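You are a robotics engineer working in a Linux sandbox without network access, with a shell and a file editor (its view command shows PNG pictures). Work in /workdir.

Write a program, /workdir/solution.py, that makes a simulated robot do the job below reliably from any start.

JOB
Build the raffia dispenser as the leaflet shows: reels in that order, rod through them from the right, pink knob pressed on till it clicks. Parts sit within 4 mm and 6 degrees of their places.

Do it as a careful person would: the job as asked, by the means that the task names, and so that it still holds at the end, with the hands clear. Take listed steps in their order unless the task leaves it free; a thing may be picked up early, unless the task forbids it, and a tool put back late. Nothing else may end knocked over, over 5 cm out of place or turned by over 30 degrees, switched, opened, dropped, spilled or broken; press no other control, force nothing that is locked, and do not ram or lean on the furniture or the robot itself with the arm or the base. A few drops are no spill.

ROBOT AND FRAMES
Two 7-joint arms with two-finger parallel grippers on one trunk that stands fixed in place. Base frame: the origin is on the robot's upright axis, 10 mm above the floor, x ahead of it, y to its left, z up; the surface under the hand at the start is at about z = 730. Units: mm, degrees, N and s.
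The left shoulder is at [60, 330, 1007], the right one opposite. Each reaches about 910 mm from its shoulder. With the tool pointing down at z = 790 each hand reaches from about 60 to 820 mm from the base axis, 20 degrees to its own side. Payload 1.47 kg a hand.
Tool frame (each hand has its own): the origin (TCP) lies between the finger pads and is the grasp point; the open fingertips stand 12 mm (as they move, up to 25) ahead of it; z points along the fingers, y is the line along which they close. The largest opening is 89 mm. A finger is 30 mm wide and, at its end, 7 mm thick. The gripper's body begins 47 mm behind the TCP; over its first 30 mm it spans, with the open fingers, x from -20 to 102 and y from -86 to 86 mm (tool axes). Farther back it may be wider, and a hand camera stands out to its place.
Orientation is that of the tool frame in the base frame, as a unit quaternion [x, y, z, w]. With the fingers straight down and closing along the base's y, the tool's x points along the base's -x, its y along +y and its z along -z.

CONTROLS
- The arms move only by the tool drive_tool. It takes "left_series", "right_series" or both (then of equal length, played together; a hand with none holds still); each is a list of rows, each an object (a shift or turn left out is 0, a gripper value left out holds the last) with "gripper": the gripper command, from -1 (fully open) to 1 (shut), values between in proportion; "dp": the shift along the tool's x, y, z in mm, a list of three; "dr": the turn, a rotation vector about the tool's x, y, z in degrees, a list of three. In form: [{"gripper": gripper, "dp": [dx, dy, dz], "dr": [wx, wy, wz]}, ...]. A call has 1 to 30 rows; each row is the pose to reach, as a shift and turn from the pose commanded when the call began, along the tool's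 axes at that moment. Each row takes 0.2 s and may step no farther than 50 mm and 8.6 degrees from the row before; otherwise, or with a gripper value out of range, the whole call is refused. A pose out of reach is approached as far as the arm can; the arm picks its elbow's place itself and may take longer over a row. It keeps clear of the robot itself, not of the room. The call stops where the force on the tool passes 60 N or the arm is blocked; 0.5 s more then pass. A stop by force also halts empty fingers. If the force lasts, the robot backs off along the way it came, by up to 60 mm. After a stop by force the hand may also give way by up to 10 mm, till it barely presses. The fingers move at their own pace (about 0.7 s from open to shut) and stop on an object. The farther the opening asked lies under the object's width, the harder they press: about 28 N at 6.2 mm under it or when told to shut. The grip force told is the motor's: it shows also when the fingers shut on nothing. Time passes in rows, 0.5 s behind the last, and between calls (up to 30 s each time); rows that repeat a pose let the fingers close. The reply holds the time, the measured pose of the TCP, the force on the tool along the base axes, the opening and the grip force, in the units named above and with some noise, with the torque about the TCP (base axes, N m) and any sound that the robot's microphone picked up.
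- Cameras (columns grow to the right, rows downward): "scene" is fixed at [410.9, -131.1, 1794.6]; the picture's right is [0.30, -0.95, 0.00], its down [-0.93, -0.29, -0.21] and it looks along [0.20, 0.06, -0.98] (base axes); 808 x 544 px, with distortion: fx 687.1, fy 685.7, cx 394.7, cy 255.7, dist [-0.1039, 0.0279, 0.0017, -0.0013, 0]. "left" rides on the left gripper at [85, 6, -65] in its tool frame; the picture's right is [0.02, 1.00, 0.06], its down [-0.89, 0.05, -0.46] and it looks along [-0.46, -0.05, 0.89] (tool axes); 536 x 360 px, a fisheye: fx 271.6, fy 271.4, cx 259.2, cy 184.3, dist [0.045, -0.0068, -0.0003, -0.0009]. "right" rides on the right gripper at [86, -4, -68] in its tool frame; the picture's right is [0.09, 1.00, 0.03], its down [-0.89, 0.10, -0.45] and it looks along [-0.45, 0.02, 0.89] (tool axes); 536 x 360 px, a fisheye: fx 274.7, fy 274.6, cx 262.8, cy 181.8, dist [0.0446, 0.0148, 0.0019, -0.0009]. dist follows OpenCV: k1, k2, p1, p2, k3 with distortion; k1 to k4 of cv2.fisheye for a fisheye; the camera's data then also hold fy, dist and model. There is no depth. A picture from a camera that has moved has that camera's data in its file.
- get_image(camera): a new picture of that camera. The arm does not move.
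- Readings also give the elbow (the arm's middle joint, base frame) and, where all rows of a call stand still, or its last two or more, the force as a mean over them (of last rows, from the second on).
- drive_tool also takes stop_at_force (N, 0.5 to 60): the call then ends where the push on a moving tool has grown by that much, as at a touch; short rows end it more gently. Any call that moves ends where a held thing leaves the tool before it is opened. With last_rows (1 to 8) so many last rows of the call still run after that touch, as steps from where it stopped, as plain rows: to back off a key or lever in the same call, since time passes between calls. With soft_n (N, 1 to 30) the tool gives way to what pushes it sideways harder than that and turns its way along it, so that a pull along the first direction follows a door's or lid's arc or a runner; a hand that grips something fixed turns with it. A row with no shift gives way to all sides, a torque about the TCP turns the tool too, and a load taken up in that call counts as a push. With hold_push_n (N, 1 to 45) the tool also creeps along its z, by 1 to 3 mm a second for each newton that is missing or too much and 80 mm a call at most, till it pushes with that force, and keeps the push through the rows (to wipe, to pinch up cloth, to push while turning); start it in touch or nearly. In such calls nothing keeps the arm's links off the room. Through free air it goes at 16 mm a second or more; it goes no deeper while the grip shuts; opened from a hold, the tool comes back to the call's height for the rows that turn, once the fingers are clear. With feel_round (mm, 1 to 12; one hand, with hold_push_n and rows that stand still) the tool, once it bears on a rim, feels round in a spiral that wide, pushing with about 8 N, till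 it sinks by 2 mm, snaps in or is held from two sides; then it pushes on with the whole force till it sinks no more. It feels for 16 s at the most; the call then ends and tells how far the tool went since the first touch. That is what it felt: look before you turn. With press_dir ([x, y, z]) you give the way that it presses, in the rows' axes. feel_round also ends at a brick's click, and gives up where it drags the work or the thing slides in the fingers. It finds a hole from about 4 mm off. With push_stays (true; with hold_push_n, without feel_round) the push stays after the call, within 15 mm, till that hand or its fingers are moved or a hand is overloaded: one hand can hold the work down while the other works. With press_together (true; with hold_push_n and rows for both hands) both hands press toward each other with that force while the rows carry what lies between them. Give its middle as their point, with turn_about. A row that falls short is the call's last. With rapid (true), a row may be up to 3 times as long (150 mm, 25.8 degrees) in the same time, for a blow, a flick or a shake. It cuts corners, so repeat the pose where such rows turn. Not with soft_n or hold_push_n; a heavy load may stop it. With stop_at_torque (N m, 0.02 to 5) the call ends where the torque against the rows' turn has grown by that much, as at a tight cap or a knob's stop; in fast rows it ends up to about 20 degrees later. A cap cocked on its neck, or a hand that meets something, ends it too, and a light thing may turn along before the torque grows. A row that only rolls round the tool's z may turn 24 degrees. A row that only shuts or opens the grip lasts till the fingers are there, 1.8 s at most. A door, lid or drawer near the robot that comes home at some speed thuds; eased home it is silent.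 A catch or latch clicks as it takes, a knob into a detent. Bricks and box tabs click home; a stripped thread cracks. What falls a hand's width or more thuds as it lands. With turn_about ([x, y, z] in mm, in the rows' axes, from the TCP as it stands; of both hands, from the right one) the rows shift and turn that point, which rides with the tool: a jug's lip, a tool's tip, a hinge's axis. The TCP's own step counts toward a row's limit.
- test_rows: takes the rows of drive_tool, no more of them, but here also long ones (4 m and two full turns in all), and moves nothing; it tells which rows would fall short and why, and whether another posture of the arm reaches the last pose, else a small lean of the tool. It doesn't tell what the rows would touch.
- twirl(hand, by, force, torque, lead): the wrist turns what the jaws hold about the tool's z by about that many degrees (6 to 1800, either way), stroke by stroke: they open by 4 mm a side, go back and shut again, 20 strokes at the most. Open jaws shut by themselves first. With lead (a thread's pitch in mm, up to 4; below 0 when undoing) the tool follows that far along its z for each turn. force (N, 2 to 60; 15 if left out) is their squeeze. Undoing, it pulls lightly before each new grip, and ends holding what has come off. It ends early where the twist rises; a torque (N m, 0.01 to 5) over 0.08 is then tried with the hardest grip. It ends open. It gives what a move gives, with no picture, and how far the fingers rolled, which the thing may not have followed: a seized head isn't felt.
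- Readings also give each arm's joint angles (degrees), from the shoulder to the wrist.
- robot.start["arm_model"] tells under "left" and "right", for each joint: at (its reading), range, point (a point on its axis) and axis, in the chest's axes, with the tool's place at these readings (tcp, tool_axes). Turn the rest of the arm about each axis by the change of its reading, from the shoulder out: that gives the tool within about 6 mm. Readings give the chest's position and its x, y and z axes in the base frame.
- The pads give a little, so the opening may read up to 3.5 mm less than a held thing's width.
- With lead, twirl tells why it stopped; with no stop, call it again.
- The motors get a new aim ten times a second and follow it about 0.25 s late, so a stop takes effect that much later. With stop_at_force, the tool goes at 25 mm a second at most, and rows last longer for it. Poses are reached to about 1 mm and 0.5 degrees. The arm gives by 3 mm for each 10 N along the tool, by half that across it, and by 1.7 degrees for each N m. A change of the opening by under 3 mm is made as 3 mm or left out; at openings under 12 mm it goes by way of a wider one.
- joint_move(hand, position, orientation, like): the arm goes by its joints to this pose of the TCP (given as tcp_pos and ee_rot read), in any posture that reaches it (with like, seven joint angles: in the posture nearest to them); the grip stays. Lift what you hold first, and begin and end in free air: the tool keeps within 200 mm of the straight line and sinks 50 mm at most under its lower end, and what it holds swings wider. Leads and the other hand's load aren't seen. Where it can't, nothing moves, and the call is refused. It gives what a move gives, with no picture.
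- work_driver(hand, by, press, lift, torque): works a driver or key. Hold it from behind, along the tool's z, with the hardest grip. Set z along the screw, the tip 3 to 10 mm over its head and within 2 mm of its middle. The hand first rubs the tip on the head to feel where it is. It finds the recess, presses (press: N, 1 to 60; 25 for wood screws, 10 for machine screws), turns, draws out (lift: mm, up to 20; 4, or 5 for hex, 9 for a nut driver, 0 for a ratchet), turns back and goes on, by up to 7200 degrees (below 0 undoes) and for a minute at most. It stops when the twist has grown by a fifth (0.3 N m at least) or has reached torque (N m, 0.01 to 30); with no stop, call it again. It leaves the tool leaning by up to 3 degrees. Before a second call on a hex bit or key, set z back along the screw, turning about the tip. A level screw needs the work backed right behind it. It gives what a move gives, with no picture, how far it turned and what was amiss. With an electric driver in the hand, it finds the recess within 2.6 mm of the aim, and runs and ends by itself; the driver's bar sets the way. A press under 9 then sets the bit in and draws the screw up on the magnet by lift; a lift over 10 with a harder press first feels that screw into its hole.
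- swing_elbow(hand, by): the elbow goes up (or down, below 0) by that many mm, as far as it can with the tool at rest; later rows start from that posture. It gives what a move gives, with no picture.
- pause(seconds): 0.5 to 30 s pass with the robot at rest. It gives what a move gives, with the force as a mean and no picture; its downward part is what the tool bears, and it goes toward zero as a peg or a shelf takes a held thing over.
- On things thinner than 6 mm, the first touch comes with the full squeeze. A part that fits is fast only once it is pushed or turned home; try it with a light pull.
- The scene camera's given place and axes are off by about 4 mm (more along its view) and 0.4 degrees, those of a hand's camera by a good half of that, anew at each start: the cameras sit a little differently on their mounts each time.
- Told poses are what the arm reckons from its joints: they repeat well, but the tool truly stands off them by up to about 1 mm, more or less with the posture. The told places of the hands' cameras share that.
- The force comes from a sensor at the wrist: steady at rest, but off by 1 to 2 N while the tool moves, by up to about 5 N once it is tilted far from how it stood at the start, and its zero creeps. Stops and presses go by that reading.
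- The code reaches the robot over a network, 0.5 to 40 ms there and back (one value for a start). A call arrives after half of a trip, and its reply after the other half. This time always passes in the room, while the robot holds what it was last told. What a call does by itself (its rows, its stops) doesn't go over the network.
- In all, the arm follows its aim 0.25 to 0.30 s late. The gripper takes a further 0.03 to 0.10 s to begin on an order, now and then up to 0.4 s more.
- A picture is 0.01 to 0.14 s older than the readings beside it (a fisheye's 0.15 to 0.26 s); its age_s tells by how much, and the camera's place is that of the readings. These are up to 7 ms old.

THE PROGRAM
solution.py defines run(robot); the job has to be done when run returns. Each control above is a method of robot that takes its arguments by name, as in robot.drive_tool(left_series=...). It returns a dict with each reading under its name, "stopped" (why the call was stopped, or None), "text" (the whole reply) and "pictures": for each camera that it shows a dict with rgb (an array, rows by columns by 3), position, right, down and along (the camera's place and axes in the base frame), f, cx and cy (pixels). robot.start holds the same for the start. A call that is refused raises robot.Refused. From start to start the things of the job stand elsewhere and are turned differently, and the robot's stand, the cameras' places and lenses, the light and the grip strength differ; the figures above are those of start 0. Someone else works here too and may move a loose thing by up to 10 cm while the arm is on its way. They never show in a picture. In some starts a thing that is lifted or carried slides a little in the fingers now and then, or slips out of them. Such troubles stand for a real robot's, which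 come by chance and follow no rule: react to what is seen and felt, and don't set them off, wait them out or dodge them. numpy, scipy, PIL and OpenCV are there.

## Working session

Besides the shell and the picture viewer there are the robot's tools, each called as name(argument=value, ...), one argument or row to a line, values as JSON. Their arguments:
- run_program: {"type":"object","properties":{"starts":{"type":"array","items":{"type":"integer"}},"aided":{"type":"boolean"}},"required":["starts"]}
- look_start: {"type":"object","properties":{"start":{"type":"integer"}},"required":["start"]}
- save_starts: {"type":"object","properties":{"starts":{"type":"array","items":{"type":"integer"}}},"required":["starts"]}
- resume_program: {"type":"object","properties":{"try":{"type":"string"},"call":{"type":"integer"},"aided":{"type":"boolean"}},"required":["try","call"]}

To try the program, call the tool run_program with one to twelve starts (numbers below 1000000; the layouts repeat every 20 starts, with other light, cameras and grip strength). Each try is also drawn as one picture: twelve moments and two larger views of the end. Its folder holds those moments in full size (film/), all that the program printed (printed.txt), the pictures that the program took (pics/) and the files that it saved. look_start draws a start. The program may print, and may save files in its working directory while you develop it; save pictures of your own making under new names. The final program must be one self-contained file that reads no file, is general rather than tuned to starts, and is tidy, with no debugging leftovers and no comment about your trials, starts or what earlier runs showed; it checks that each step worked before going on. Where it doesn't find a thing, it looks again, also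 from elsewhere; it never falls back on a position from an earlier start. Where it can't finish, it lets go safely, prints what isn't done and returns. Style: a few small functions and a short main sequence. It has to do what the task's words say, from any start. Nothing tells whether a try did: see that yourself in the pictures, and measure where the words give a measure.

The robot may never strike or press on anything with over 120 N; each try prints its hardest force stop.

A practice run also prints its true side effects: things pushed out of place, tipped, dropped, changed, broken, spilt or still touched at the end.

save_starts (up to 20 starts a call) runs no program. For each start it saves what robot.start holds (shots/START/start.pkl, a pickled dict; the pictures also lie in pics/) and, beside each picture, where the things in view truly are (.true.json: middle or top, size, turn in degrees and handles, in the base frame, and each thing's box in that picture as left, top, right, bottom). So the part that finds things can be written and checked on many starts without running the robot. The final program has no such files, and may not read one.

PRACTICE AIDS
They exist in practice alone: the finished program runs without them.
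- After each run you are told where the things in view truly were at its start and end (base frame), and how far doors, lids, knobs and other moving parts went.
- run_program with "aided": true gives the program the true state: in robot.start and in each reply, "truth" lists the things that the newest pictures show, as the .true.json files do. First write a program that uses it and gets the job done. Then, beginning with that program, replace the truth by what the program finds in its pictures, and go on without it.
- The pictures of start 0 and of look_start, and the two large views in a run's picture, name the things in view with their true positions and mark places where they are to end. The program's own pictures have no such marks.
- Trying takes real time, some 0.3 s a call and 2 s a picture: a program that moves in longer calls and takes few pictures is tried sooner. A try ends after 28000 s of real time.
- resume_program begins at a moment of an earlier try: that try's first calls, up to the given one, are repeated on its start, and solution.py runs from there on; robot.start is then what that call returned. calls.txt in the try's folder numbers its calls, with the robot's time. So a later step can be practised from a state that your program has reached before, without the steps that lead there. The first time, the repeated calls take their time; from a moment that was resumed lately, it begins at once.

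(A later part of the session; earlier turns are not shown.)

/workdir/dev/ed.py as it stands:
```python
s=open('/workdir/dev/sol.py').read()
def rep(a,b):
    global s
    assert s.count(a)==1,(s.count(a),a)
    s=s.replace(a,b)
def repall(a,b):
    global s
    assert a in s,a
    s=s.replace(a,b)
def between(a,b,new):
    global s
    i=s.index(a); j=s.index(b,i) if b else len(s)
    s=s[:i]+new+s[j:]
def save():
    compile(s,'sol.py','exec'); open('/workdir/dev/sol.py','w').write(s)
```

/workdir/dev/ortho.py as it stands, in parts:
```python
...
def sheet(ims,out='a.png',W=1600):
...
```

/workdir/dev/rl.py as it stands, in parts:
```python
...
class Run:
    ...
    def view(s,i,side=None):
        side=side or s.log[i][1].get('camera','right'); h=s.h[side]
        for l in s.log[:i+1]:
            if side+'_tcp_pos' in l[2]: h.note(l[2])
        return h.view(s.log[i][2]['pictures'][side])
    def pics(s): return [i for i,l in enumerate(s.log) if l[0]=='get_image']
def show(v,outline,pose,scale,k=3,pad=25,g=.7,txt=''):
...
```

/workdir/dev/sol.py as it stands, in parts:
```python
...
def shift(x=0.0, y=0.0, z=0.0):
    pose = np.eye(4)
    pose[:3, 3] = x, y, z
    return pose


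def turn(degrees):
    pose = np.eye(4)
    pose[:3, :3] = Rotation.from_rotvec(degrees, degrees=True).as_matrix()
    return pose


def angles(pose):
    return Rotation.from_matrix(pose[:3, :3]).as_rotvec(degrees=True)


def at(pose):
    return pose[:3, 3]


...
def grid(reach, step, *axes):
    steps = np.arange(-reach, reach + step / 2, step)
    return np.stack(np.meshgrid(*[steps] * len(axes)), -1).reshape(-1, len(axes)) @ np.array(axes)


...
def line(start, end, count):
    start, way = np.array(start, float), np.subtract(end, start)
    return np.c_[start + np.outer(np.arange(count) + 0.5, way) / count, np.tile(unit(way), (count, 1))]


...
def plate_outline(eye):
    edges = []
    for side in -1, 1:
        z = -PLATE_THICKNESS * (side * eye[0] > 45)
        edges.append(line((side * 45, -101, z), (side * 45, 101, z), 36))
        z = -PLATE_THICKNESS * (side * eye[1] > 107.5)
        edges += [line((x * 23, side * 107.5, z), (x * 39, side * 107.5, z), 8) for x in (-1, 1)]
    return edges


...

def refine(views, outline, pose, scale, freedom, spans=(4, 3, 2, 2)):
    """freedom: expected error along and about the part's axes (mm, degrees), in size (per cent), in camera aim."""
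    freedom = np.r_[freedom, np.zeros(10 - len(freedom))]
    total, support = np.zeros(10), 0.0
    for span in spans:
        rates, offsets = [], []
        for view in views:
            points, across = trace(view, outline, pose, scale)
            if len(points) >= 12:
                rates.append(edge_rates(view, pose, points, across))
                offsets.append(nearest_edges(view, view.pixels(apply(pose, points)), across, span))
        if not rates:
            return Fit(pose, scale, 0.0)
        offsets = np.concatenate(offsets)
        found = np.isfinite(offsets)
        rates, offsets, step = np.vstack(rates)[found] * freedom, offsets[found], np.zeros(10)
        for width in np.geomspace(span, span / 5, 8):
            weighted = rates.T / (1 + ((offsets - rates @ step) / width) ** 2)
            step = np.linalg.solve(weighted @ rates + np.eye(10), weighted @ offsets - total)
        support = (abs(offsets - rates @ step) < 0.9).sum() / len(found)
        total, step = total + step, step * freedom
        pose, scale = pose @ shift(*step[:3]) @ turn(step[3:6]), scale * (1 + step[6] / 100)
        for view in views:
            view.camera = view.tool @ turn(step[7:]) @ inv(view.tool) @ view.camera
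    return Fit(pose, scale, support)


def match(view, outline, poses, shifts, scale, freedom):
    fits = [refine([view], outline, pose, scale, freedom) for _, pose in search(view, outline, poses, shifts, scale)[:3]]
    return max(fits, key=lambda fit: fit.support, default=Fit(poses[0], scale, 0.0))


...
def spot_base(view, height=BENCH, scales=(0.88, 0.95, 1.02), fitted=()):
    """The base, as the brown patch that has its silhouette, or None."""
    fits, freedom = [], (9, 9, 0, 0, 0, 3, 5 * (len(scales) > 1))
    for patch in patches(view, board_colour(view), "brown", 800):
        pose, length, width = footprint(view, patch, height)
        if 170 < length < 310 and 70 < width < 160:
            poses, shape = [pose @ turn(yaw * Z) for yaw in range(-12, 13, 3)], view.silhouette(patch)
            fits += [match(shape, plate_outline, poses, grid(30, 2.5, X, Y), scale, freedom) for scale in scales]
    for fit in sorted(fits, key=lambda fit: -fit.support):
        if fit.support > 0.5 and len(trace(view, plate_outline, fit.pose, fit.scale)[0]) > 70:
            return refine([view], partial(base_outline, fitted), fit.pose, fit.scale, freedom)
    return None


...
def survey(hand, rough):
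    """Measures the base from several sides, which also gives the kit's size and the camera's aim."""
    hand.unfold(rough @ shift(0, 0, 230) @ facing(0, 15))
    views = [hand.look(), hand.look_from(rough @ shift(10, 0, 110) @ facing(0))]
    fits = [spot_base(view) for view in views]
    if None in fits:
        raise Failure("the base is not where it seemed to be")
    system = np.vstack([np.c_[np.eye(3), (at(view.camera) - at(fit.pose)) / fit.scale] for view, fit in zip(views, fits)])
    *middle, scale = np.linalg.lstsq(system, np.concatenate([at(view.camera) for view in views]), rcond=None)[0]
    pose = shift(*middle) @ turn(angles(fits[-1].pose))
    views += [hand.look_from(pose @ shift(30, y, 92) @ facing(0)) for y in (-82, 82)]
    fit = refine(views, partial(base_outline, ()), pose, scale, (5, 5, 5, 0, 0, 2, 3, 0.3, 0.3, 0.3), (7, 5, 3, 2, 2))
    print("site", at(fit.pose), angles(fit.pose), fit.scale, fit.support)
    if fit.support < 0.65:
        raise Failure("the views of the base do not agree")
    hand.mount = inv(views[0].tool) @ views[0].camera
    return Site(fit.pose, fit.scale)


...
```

```bash
cd /workdir && sed -n 345,455p dev/sol.py; cat dev/ortho.py; nproc; free -g
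```

```text
def facing(yaw, lean=0.0, side=0.0):
    return turn(side * X) @ turn(-lean * Y) @ turn(yaw * Z) @ DOWN


class Hand:
    def __init__(self, robot, side):
        self.robot, self.side, self.snapped = robot, side, False
        self.outward = 1 if side == "left" else -1
        self.note(robot.start)
        self.aim = self.pose
        self.mount = self.told_mount = inv(self.pose) @ camera_pose(robot.start["pictures"][side])
        self.shoulder = np.add(robot.start["chest position"], robot.start["arm_model"][side]["point"][0])

    def note(self, reply):
        self.pose = shift(*reply[self.side + "_tcp_pos"])
        self.pose[:3, :3] = Rotation.from_quat(reply[self.side + "_ee_rot"]).as_matrix()
        self.opening = reply[self.side + "_opening"]
        self.force = np.array(reply[self.side + "_force"])
        self.snapped |= any(sound in reply["text"].partition("heard")[2] for sound in ("snap", "click"))
        return reply

    def view(self, picture):
        tool = camera_pose(picture) @ inv(self.told_mount)
        tool[:3, 3] = at(self.pose)
        return View(picture, tool @ self.mount, tool, self.opening)

    def look(self):
        self.note(self.robot.pause(seconds=1))
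        return self.view(self.robot.get_image(camera=self.side)["pictures"][self.side])

    def look_from(self, goal, opening=None):
        self.move(goal, opening=opening)
        return self.look()

    def calibrate(self, view):
        fit = match(view, finger_outline, [view.tool], grid(10, 1, X, Y, Z), 1, (3, 3, 3))
        if fit.support > 0.75:
            self.mount = inv(fit.pose) @ view.camera
            view.camera = view.tool @ self.mount
        return fit.support > 0.75

    def stretch(self, pose):
        way = apply(inv(pose), self.shoulder) + 247 * Z
        return np.hypot(norm(way[:2]) - 76, way[2])

    def heading(self, pose):
        """The tool's yaw, counted within the turn that the wrist can make at that place."""
        way = at(pose) - self.shoulder
        middle = np.degrees(np.arctan2(way[1], way[0])) + 150 * self.outward
        yaw = np.degrees(np.arctan2(-pose[1, 0] - pose[0, 1], pose[1, 1] - pose[0, 0]))
        return (yaw - middle + 180) % 360 - 180 + middle

    def rows(self, goal, step):
        way = inv(self.aim) @ goal
        count = min(int(max(norm(at(way)) / step, norm(angles(way)) / 8)) + 1, 30)
        return [{"dp": (at(way) * part).tolist(), "dr": (angles(way) * part).tolist()}
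                for part in np.arange(1, count + 1) / count]

    def drive(self, goal, step=40, opening=None, **options):
        rows = self.rows(goal, step)
        if opening is not None:
            rows[0]["gripper"] = 1 - 2 * opening / 89
        reply = self.note(self.robot.drive_tool(**{self.side + "_series": rows}, **options))
        self.aim = self.pose if "commanded pose" in reply["text"] else goal
        if "left the tool" in (reply["stopped"] or ""):
            raise Failure("the part slipped out of the fingers")
        return reply

    def move(self, goal, step=40, opening=None):
        swing = self.heading(goal) - self.heading(self.aim)
        if abs(swing) > 140:
            self.drive(shift(*(at(self.aim) + at(goal)) / 2) @ turn(swing / 2 * Z) @ turn(angles(self.aim)), step, opening)
        reply = self.drive(goal, step, opening)
        miss = inv(goal) @ self.pose
        if reply["stopped"] or norm(at(miss)) > 4 or norm(angles(miss)) > 2:
            self.aim = self.pose
            raise Failure("the %s hand did not get where it should" % self.side)
        self.aim = goal @ shift(*at(miss) / 3) @ turn(angles(miss) / 3)

    def grip(self, opening):
        self.drive(self.aim, opening=opening)

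    def unfold(self, goal):
        self.note(self.robot.joint_move(hand=self.side, position=at(goal).tolist(), like=POSTURES[self.side],
                                        orientation=Rotation.from_matrix(goal[:3, :3]).as_quat().tolist()))
        self.aim = goal

    def rise(self, height, step=40):
        if at(self.aim)[2] < height:
            self.move(shift(z=height - at(self.aim)[2]) @ self.aim, step)

    def feel(self, goal, force, step=3):
        """Goes toward the goal and a little past it, till something keeps resisting; gives the distance left."""
        way = unit(at(goal) - at(self.aim))
        while True:
            before = (at(goal) - at(self.pose)) @ way
            stopped = self.drive(shift(*2 * way) @ goal, step, stop_at_force=force)["stopped"]
            short = (at(goal) - at(self.pose)) @ way
            if not stopped or short < 1.5 or before - short < 1 or self.snapped:
                return short

    def easiest(self, options, poses):
        """The first option that does not overstretch the arm in any of its poses, else the one that does least."""
        return min(options, key=lambda option: max(625, *[self.stretch(shift(z=60) @ pose) for pose in poses(option)]))


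# ---- the job

Part = namedtuple("Part", "name colour y outline length width rest box aside slide")
UPRIGHT = Part("upright", "wood", SLOT_Y, upright_outline, 70, 10, 32, [(-25, -7, -46), (25, 7, 32)],
from cam import *
from scipy.spatial.transform import Rotation as Rot
def ortho(p,o,u,v,ur,vr,k=6,g=.6,tick=10):
    U,V=np.meshgrid(np.arange(ur[0],ur[1],1/k),np.arange(vr[1],vr[0],-1/k))
    im=sample(p,np.array(o)+U[...,None]*u+V[...,None]*v)
    im=(255*(im/255.)**g).astype(np.uint8)
    for a in range(int(np.ceil(ur[0]/tick))*tick,int(ur[1]),tick):
        for b in range(int(np.ceil(vr[0]/tick))*tick,int(vr[1]),tick):
            cv2.circle(im,(int((a-ur[0])*k),int((vr[1]-b)*k)),1,(0,255,255) if a and b else (255,0,0),-1)
        cv2.putText(im,str(a),(int((a-ur[0])*k)-8,10),0,.35,(0,0,255))
    for b in range(int(np.ceil(vr[0]/tick))*tick,int(vr[1]),tick): cv2.putText(im,str(b),(0,int((vr[1]-b)*k)+3),0,.35,(0,0,255))
    return im
def sheet(ims,out='a.png',W=1600):
    x=y=h=0; pos=[]
    for im in ims:
        if x+im.shape[1]>W: x=0;y+=h+4;h=0
        pos.append((x,y)); x+=im.shape[1]+4; h=max(h,im.shape[0])
    S=Image.new('RGB',(max(p[0]+i.shape[1] for p,i in zip(pos,ims)),y+h))
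    for im,q in zip(ims,pos): S.paste(Image.fromarray(im),q)
    S.save('/workdir/dev/'+out)
2
               total        used        free      shared  buff/cache   available
Mem:               3           0           3           0           0           3
Swap:              0           0           0
```

View /workdir/start0/pics/000_scene.png

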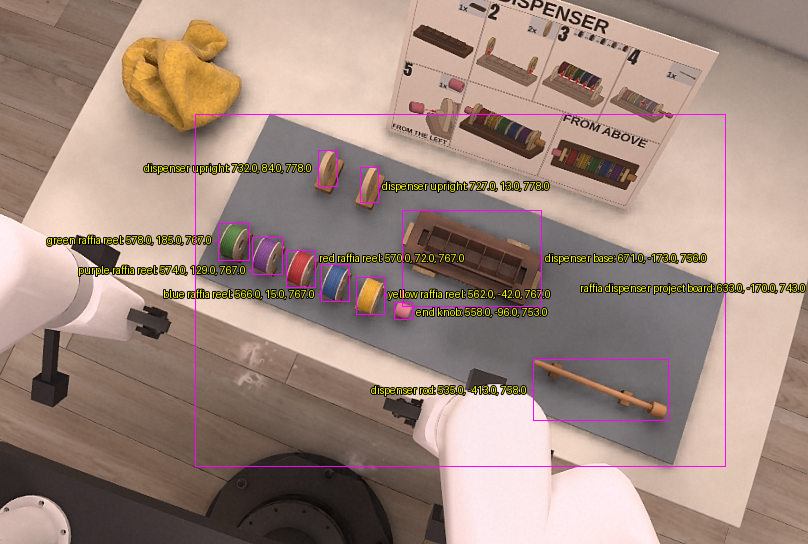

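```bash
cd /workdir/dev && cat > t3.py <<'E'
from rl import *
ims=[]
for k in 3,:
    r=Run(10,k); v=[r.view(i) for i in r.pics()[:4]]; print(r.pics(), [at(w.tool) for w in v]); fits=[spot_base(w) for w in v[:2]]
    for w,f in zip(v,fits): ims.append(show(w,partial(base_outline,()),f.pose,f.scale,k=3,txt=str(round(f.support,2))))
sheet(ims)
E
python t3.py
```

```text
[4, 7] [array([ 500.6, -167. ,  991.6]), array([ 510.1, -165.7,  871.8])]
```

View /workdir/dev/a.png

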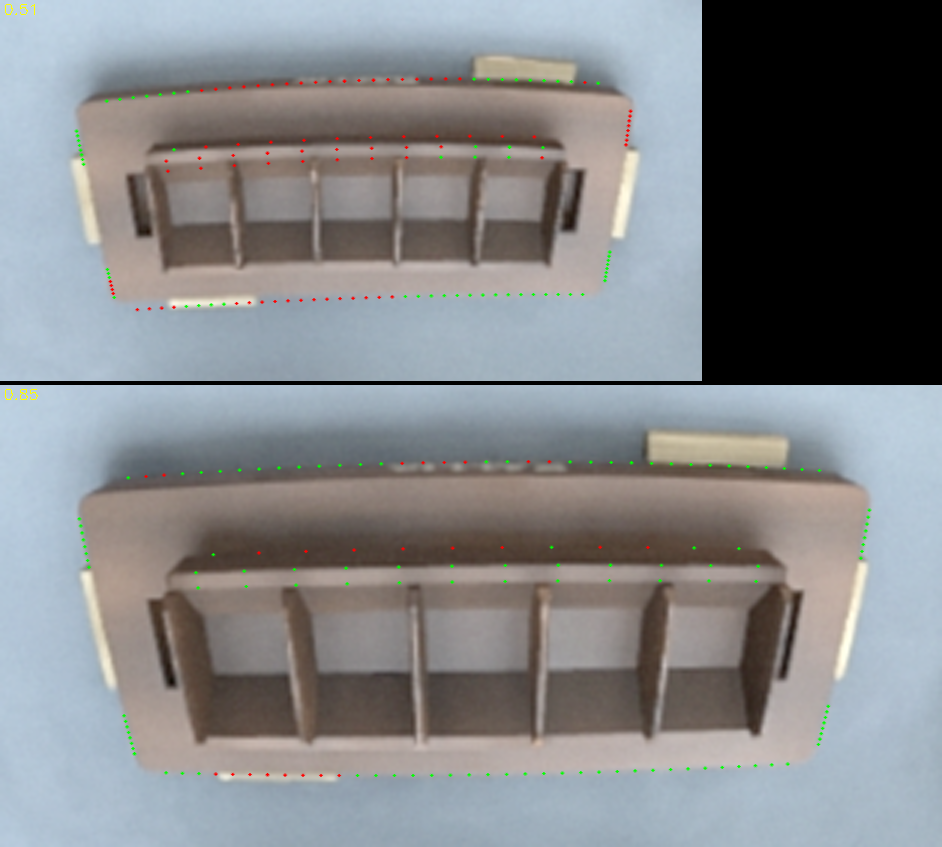

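```bash
cd /workdir/dev && cat > e.py <<'E'
from ed import *
rep("""        edges.append(line((side * 45, -101, z), (side * 45, 101, z), 36))
""","""        edges += [line((side * 45, side * y, z), (side * 45, side * (y + 4 * count), z), count)
                  for y, count in ((-102, 5), (-35, 34))]
""")
rep("""            return refine([view], partial(base_outline, fitted), fit.pose, fit.scale, freedom)
""","""            poses = [fit.pose @ turn(yaw * Z) for yaw in range(-3, 4)]
            return match(view, partial(base_outline, fitted), poses, grid(3, 1, X, Y), fit.scale, freedom)
""")
save()
E
python e.py; python t2.py; python t3.py
```

```text
0 (array([-14.6, -12.7]), -1.3, 0.71) 0.6 (array([-7.22,  8.32]), -0.3, 0.74) 0.3
1 (array([-1.65, -0.52]), -0.1, 0.71) 0.3 (array([-4.01, -0.56]), -0.2, 0.72) 0.3
2 (array([-1.32, -0.04]), -0.3, 0.86) 0.8 (array([-0.97,  3.6 ]), -0.3, 0.81) 0.6
3 (array([-2.42, -0.15]), 0.3, 0.86) 0.4 (array([-1.85,  6.02]), 0.0, 0.77) 0.4
4 (array([ 1.56, -0.36]), 0.0, 0.68) 0.3 (array([-0.73, -3.2 ]), -0.4, 0.85) 0.4
5 (array([-5.66, 10.56]), -0.2, 0.77) 0.6 (array([ -3.08, -10.2 ]), 0.1, 0.55) 0.4
6 (array([-3.09, -1.16]), 0.6, 0.87) 0.7 (array([-0.66,  2.39]), 0.5, 0.79) 0.3
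7 (array([-4.59, -0.52]), 0.4, 0.88) 0.3 (array([-2.51,  4.95]), 0.3, 0.78) 0.5
8 (array([ 2.6, -0.3]), 0.4, 0.91) 0.6 (array([ 2.17, -1.91]), 0.3, 0.8) 0.3
9 (array([-2.19,  0.35]), 0.4, 0.83) 0.3 (array([-9.04,  3.5 ]), -0.8, 0.68) 0.6
10 (array([ 2.64, -3.31]), 0.3, 0.77) 0.6 (array([ 0.74, -3.53]), 0.1, 0.79) 0.6
11 (array([-3.08, -3.27]), 0.3, 0.87) 1.1 None 0.5
12 (array([8.72, 3.14]), -0.0, 0.88) 0.3 (array([ 6.06, -8.05]), -0.2, 0.89) 0.3
13 (array([-3.84,  1.05]), -0.3, 0.86) 0.7 (array([-1.43, 11.28]), 0.1, 0.81) 0.3
14 (array([ 0.93, -1.  ]), 0.6, 0.71) 0.4 (array([ 0.96, -5.62]), 0.5, 0.82) 0.3
15 (array([-3.06, -1.54]), 0.5, 0.88) 0.6 (array([-0.66,  5.05]), 0.7, 0.78) 0.3
16 (array([  7.01, -11.85]), -0.2, 0.84) 0.3 (array([-2.53,  9.51]), -0.1, 0.84) 0.3
17 (array([ -8.38, -10.64]), -0.3, 0.71) 0.3 (array([-2.9 ,  6.71]), -0.2, 0.79) 0.6
18 (array([ 6.37, -0.52]), 0.2, 0.93) 0.6 (array([  3.43, -10.54]), 0.1, 0.83) 0.6
19 (array([ 7.95, -1.25]), -0.5, 0.84) 0.6 (array([ 12.79, -14.58]), -0.3, 0.72) 0.3
0 [0.49 0.9 ] 0.927 0.9468 0.9476 [ 670.7  -172.86  753.22] 0.8453125
1 [0.9  0.96] 0.986 0.9873 0.9893 [ 652.42 -198.04  762.04] 0.896875
10 [1.   0.91] 0.932 0.9328 0.9345 [ 430.25 -180.95  770.46] 0.9538714991762768
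14 [0.74 0.91] 0.953 0.9582 0.9583 [ 435.7  -122.67  765.65] 0.8596774193548387
3 [0.51 0.88] 0.949 0.957 0.9714 [ 502.83 -167.05  761.13] 0.4623287671232877
4 [0.58 0.86] 0.909 0.9321 0.9321 [495.25 -72.1  765.78] 0.75
[4, 7] [array([ 500.6, -167. ,  991.6]), array([ 510.1, -165.7,  871.8])]
```

View /workdir/dev/a.png

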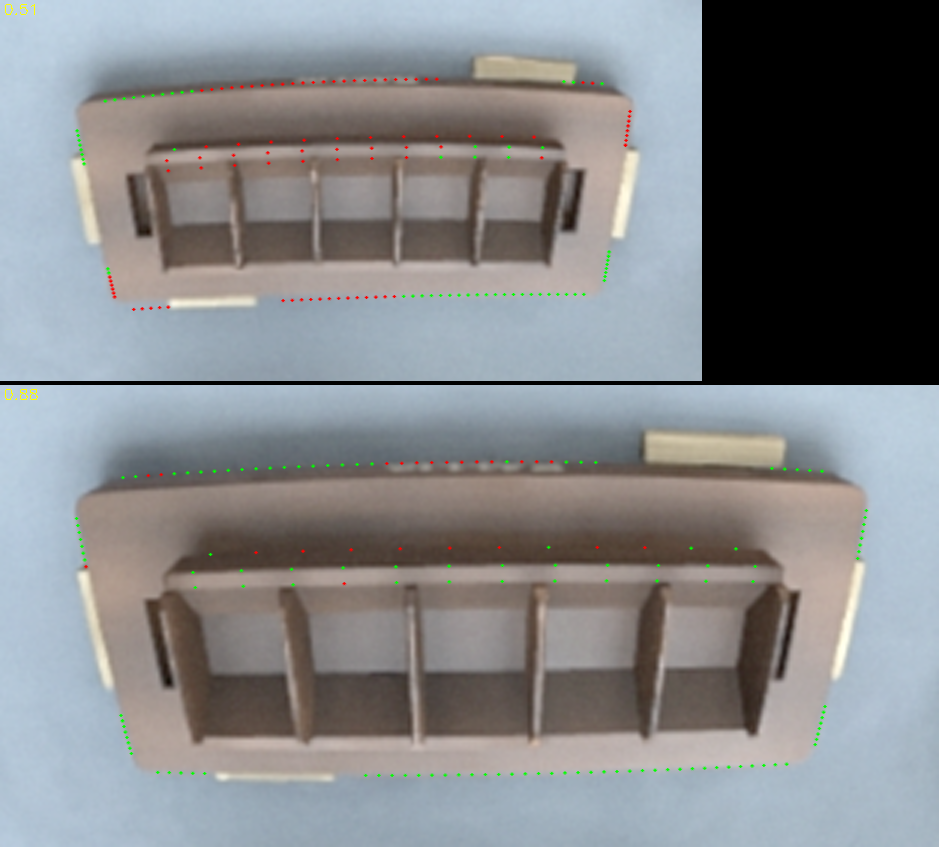

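```bash
cd /workdir/dev && cat > t3.py <<'E'
from rl import *
ims=[]
for k in 3,0,4:
    r=Run(10,k); v=[r.view(i) for i in r.pics()[:4]]; fits=[spot_base(w) for w in v[:2]]
    T={t['name']:t for t in r.log[0][2]['truth']}; print(T['dispenser base'])
    for f in fits: print(at(f.pose),angles(f.pose),f.scale,f.support)
    s=T['raffia dispenser project board']['size'][0]/840
    b=T['dispenser base']; p=fits[1].pose.copy(); p[:3,3]=at(v[1].camera)+(at(p)-at(v[1].camera))*s/fits[1].scale
    i=r.pics()[0]
    for l in r.log[i-2:i+1]: print(l[0],l[2].get('right_tcp_pos'),l[2].get('right_ee_rot'),l[2].get('clock'))
    print({k:x for k,x in r.log[i][2]['pictures']['right'].items() if k!='rgb'})
    ims.append(show(v[0],partial(base_outline,()),p,s,k=2.5))
    f=refine([v[0]],partial(base_outline,()),p,s,(9,9,0,0,0,3,5)); print(at(f.pose),angles(f.pose),f.scale,f.support)
sheet(ims)
E
python t3.py
```

```text
{'name': 'dispenser base', 'centre': [503.0, -167.0, 763.0], 'size': [209.0, 87.0, 36.0], 'yaw': -84.0, 'tilt': 0, 'foot_top_z': [745.0, 781.0]}
[ 502.37 -167.92  762.  ] [0.   0.   7.84] 0.9555502752514602 0.5136986301369864
[ 500.63 -167.41  762.  ] [0.   0.   6.28] 0.9568144667703674 0.8835616438356164
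joint_move [500.4, -167.0, 991.7] [-0.053, 0.99, 0.007, 0.129] 10.6
pause [500.6, -167.0, 991.6] [-0.053, 0.99, 0.007, 0.129] 12.1
get_image None None None
{'position': array([ 397.2, -181. , 1031.2]), 'right': array([-0.1 ,  0.99,  0.01]), 'down': array([0.75, 0.07, 0.66]), 'along': array([ 0.66,  0.07, -0.75]), 'f': 243.8, 'cx': 267.3, 'cy': 179.7, 'fy': 243.6, 'dist': array([ 0.04,  0.01, -0.  , -0.  ]), 'model': 'fisheye', 'age_s': 0.249}
[ 503.38 -167.79  759.4 ] [0.   0.   7.84] 0.9649513830686288 0.5
{'name': 'dispenser base', 'centre': [671.0, -173.0, 756.0], 'size': [204.0, 85.0, 35.0], 'yaw': -94.0, 'tilt': 0, 'foot_top_z': [739.0, 774.0]}
[ 668.67 -173.13  762.  ] [ 0.    0.   -2.79] 0.9130745664507546 0.4931506849315068
[ 666.34 -172.76  762.  ] [ 0.    0.   -4.17] 0.9033720985717412 0.9041095890410958
joint_move [658.5, -167.4, 992.2] [0.035, 0.991, -0.004, 0.129] 11.1
pause [658.5, -167.3, 992.1] [0.035, 0.991, -0.005, 0.129] 12.6
get_image None None None
{'position': array([ 558.3, -163.6, 1035.6]), 'right': array([-0.01,  1.  , -0.05]), 'down': array([0.75, 0.05, 0.66]), 'along': array([ 0.67, -0.03, -0.75]), 'f': 274.7, 'cx': 262.8, 'cy': 181.8, 'fy': 274.6, 'dist': array([ 0.04,  0.01,  0.  , -0.  ]), 'model': 'fisheye', 'age_s': 0.238}
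[ 672.06 -173.44  753.43] [ 0.    0.   -2.78] 0.9417635481448172 0.4863013698630137
{'name': 'dispenser base', 'centre': [495.0, -72.0, 769.0], 'size': [200.0, 84.0, 34.0], 'yaw': -86.0, 'tilt': 0, 'foot_top_z': [751.0, 786.0]}
[498.62 -72.45 762.  ] [0.   0.   5.09] 0.9395178329445875 0.5753424657534246
[497.1  -72.16 762.  ] [0.  0.  3.9] 0.9546437698105513 0.863013698630137
joint_move [496.5, -72.2, 991.8] [-0.034, 0.991, 0.003, 0.13] 8.1
pause [496.7, -72.4, 991.9] [-0.034, 0.991, 0.003, 0.13] 9.6
get_image None None None
{'position': array([ 397.5,  -76.5, 1030.8]), 'right': array([-0.12,  0.99, -0.09]), 'down': array([0.71, 0.15, 0.68]), 'along': array([ 0.69,  0.01, -0.72]), 'f': 276.5, 'cx': 278.6, 'cy': 176.1, 'fy': 276.3, 'dist': array([0.03, 0.  , 0.  , 0.  ]), 'model': 'fisheye', 'age_s': 0.165}
[497.11 -72.55 766.03] [0.  0.  5.1] 0.9253951752741989 0.5753424657534246
```

View /workdir/dev/a.png

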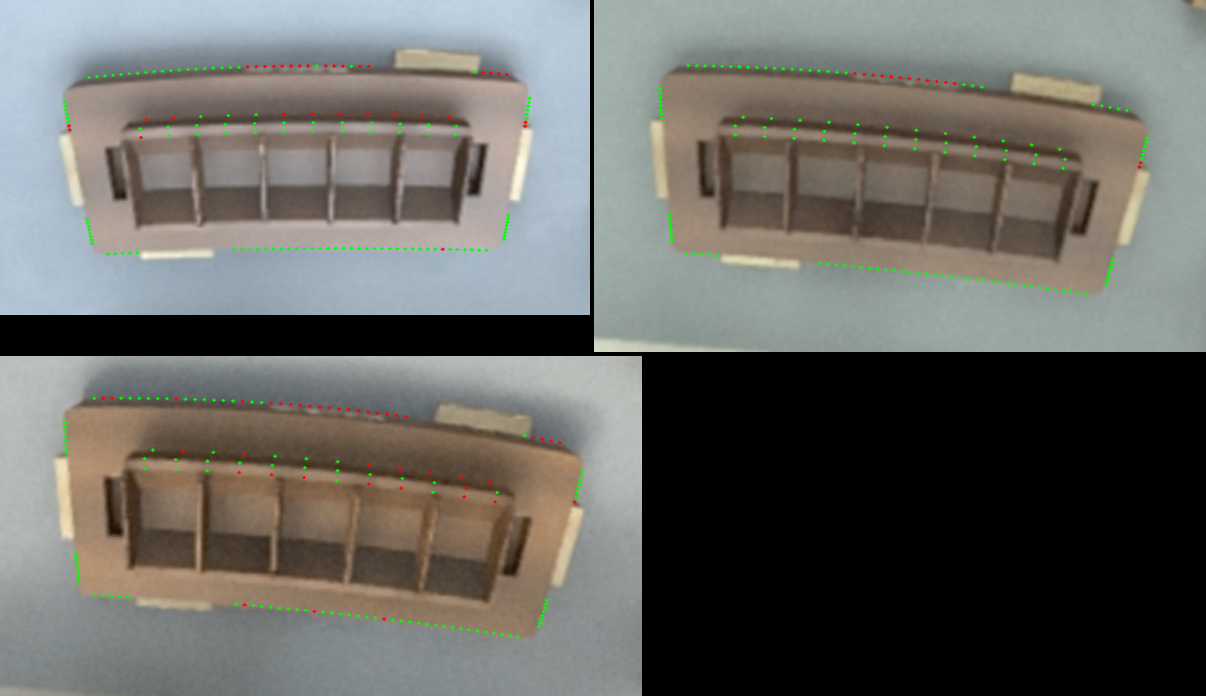

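```bash
cd /workdir/dev && cat > e.py <<'E'
from ed import *
between("    best = slope.argmax(1)\n","def edge_rates",'''    peaks = (slope[:, 1:-1] > np.maximum(slope[:, :-2], 2.5)) & (slope[:, 1:-1] >= slope[:, 2:])
    places = steps[1:-4] + 0.75
    best = (peaks * slope[:, 1:-1] * np.exp(-1.5 * (places / span) ** 2)).argmax(1)
    before, peak, after = (slope[np.arange(len(best)), best + k] for k in range(3))
    offset = places[best] + 0.25 * (before - after) / (before - 2 * peak + after - 1e-6)
    return np.where(peaks.any(1), offset, np.nan)


''')
save()
E
python e.py; python t2.py | tail -6; python t3.py | grep -v "^{\|^joint\|^pause\|^get"
```

```text
0 [0.97 0.96] 0.945 0.9465 0.9476 [ 670.72 -172.81  753.24] 0.9640625
1 [0.98 0.99] 0.986 0.9875 0.9893 [ 652.4  -198.02  762.06] 0.9515625
10 [1.   0.98] 0.932 0.9327 0.9345 [ 430.23 -180.94  770.49] 0.9917627677100495
14 [0.99 0.98] 0.953 0.9577 0.9583 [ 435.61 -122.57  765.77] 0.9822580645161291
3 [0.98 0.95] 0.965 0.9638 0.9714 [ 503.34 -166.89  759.75] 0.5958904109589042
4 [0.98 0.97] 0.929 0.9317 0.9321 [495.24 -72.15 765.78] 0.9224683544303798
[ 501.06 -167.93  762.  ] [0.   0.   6.52] 0.9599183645939477 0.9794520547945206
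[ 500.67 -167.41  762.  ] [0.   0.   6.29] 0.9566007640167402 0.9452054794520548
[ 502.09 -167.78  759.36] [0.   0.   6.52] 0.9695594641581705 0.9794520547945206
[ 667.14 -172.92  762.  ] [ 0.    0.   -4.17] 0.9179156432531987 0.9657534246575342
[ 666.35 -172.77  762.  ] [ 0.    0.   -4.17] 0.9033363749770369 0.958904109589041
[ 670.48 -173.24  753.42] [ 0.    0.   -4.17] 0.94696699110762 0.9657534246575342
[497.39 -72.45 762.  ] [0.   0.   3.83] 0.9457667099736142 0.9794520547945206
[497.12 -72.16 762.  ] [0.   0.   3.89] 0.9544856739789322 0.9726027397260274
[495.91 -72.54 766.  ] [0.   0.   3.84] 0.9315481756295155 0.9726027397260274
```

```bash
cd /workdir/dev && cat > t4.py <<'E'
from rl import *
for k in 0,1,10,14,3,4:
  for spans in (7,5,3,2,2),(4,3,2,2,2),(3,3,2,2,2),(3,2,2):
    r=Run(10,k); v=[r.view(i) for i in r.pics()[:4]]; fits=[spot_base(w) for w in v[:2]]
    system = np.vstack([np.c_[np.eye(3), (at(view.camera) - at(fit.pose)) / fit.scale] for view, fit in zip(v, fits)])
    *middle, scale = np.linalg.lstsq(system, np.concatenate([at(view.camera) for view in v[:2]]), rcond=None)[0]
    pose = shift(*middle) @ turn(angles(fits[-1].pose)); m0=inv(v[0].tool)@v[0].camera
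    fit = refine(v, partial(base_outline, ()), pose, scale, (5, 5, 5, 0, 0, 2, 3, 0.3, 0.3, 0.3), spans)
    T={t['name']:t for t in r.log[0][2]['truth']}
    print(k,len(v),spans,round(scale,3),round(fit.scale,4),round(T['raffia dispenser project board']['size'][0]/840,4),at(fit.pose),angles(fit.pose)[2].round(2),round(fit.support,2),angles(inv(v[0].tool)@v[0].camera@inv(m0)))
E
python t4.py
```

```text
0 4 (7, 5, 3, 2, 2) 0.945 0.9465 0.9476 [ 670.72 -172.81  753.24] -4.16 0.96 [-0.09 -0.06 -0.03]
0 4 (4, 3, 2, 2, 2) 0.945 0.9465 0.9476 [ 670.72 -172.81  753.24] -4.16 0.97 [-0.09 -0.06 -0.03]
0 4 (3, 3, 2, 2, 2) 0.945 0.9465 0.9476 [ 670.72 -172.81  753.23] -4.16 0.96 [-0.09 -0.06 -0.03]
0 4 (3, 2, 2) 0.945 0.9466 0.9476 [ 670.73 -172.82  753.23] -4.16 0.96 [-0.08 -0.06 -0.03]
1 4 (7, 5, 3, 2, 2) 0.986 0.9875 0.9893 [ 652.4  -198.02  762.06] 0.19 0.95 [ 0.1  -0.22 -0.26]
1 4 (4, 3, 2, 2, 2) 0.986 0.9876 0.9893 [ 652.39 -198.02  762.07] 0.19 0.95 [ 0.1  -0.22 -0.26]
1 4 (3, 3, 2, 2, 2) 0.986 0.9876 0.9893 [ 652.39 -198.02  762.07] 0.19 0.95 [ 0.1  -0.22 -0.26]
1 4 (3, 2, 2) 0.986 0.9876 0.9893 [ 652.39 -198.02  762.07] 0.19 0.95 [ 0.1  -0.22 -0.26]
10 4 (7, 5, 3, 2, 2) 0.932 0.9327 0.9345 [ 430.23 -180.94  770.49] 1.38 0.99 [-0.22 -0.11 -0.18]
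10 4 (4, 3, 2, 2, 2) 0.932 0.9327 0.9345 [ 430.23 -180.94  770.49] 1.38 0.99 [-0.22 -0.11 -0.18]
10 4 (3, 3, 2, 2, 2) 0.932 0.9327 0.9345 [ 430.23 -180.94  770.49] 1.38 0.99 [-0.22 -0.11 -0.18]
10 4 (3, 2, 2) 0.932 0.9327 0.9345 [ 430.23 -180.94  770.49] 1.38 0.99 [-0.22 -0.11 -0.18]
14 4 (7, 5, 3, 2, 2) 0.953 0.9577 0.9583 [ 435.61 -122.57  765.77] -2.58 0.98 [-0.14  0.04  0.13]
14 4 (4, 3, 2, 2, 2) 0.953 0.9577 0.9583 [ 435.61 -122.58  765.77] -2.58 0.98 [-0.14  0.04  0.13]
14 4 (3, 3, 2, 2, 2) 0.953 0.9577 0.9583 [ 435.62 -122.58  765.77] -2.58 0.98 [-0.14  0.04  0.13]
14 4 (3, 2, 2) 0.953 0.9577 0.9583 [ 435.61 -122.58  765.77] -2.58 0.98 [-0.14  0.04  0.13]
3 2 (7, 5, 3, 2, 2) 0.965 0.9638 0.9714 [ 503.34 -166.89  759.75] 7.66 0.6 [-0.11  0.01  0.12]
3 2 (4, 3, 2, 2, 2) 0.965 0.9667 0.9714 [ 501.4  -166.99  760.23] 6.18 0.96 [-0.11  0.06  0.17]
3 2 (3, 3, 2, 2, 2) 0.965 0.9666 0.9714 [ 501.41 -166.99  760.23] 6.19 0.96 [-0.11  0.06  0.17]
3 2 (3, 2, 2) 0.965 0.9667 0.9714 [ 501.39 -166.99  760.23] 6.18 0.95 [-0.11  0.06  0.17]
4 4 (7, 5, 3, 2, 2) 0.929 0.9317 0.9321 [495.24 -72.15 765.78] 3.79 0.92 [-0.06  0.17  0.1 ]
4 4 (4, 3, 2, 2, 2) 0.929 0.932 0.9321 [495.21 -72.1  765.79] 3.81 0.93 [-0.08  0.17  0.06]
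4 4 (3, 3, 2, 2, 2) 0.929 0.9321 0.9321 [495.21 -72.09 765.78] 3.8 0.93 [-0.09  0.17  0.06]
4 4 (3, 2, 2) 0.929 0.9318 0.9321 [495.2  -72.12 765.81] 3.81 0.93 [-0.08  0.17  0.06]
```

```bash
cd /workdir/dev && cat > e.py <<'E'
from ed import *
rep(""", (7, 5, 3, 2, 2))""",")")
rep("freedom, spans=(4, 3, 2, 2)):","freedom):")
rep("for span in spans:","for span in 4, 3, 2, 2:")
save()
E
python e.py; grep -n "spans" sol.py
```

```text
(no output)
```

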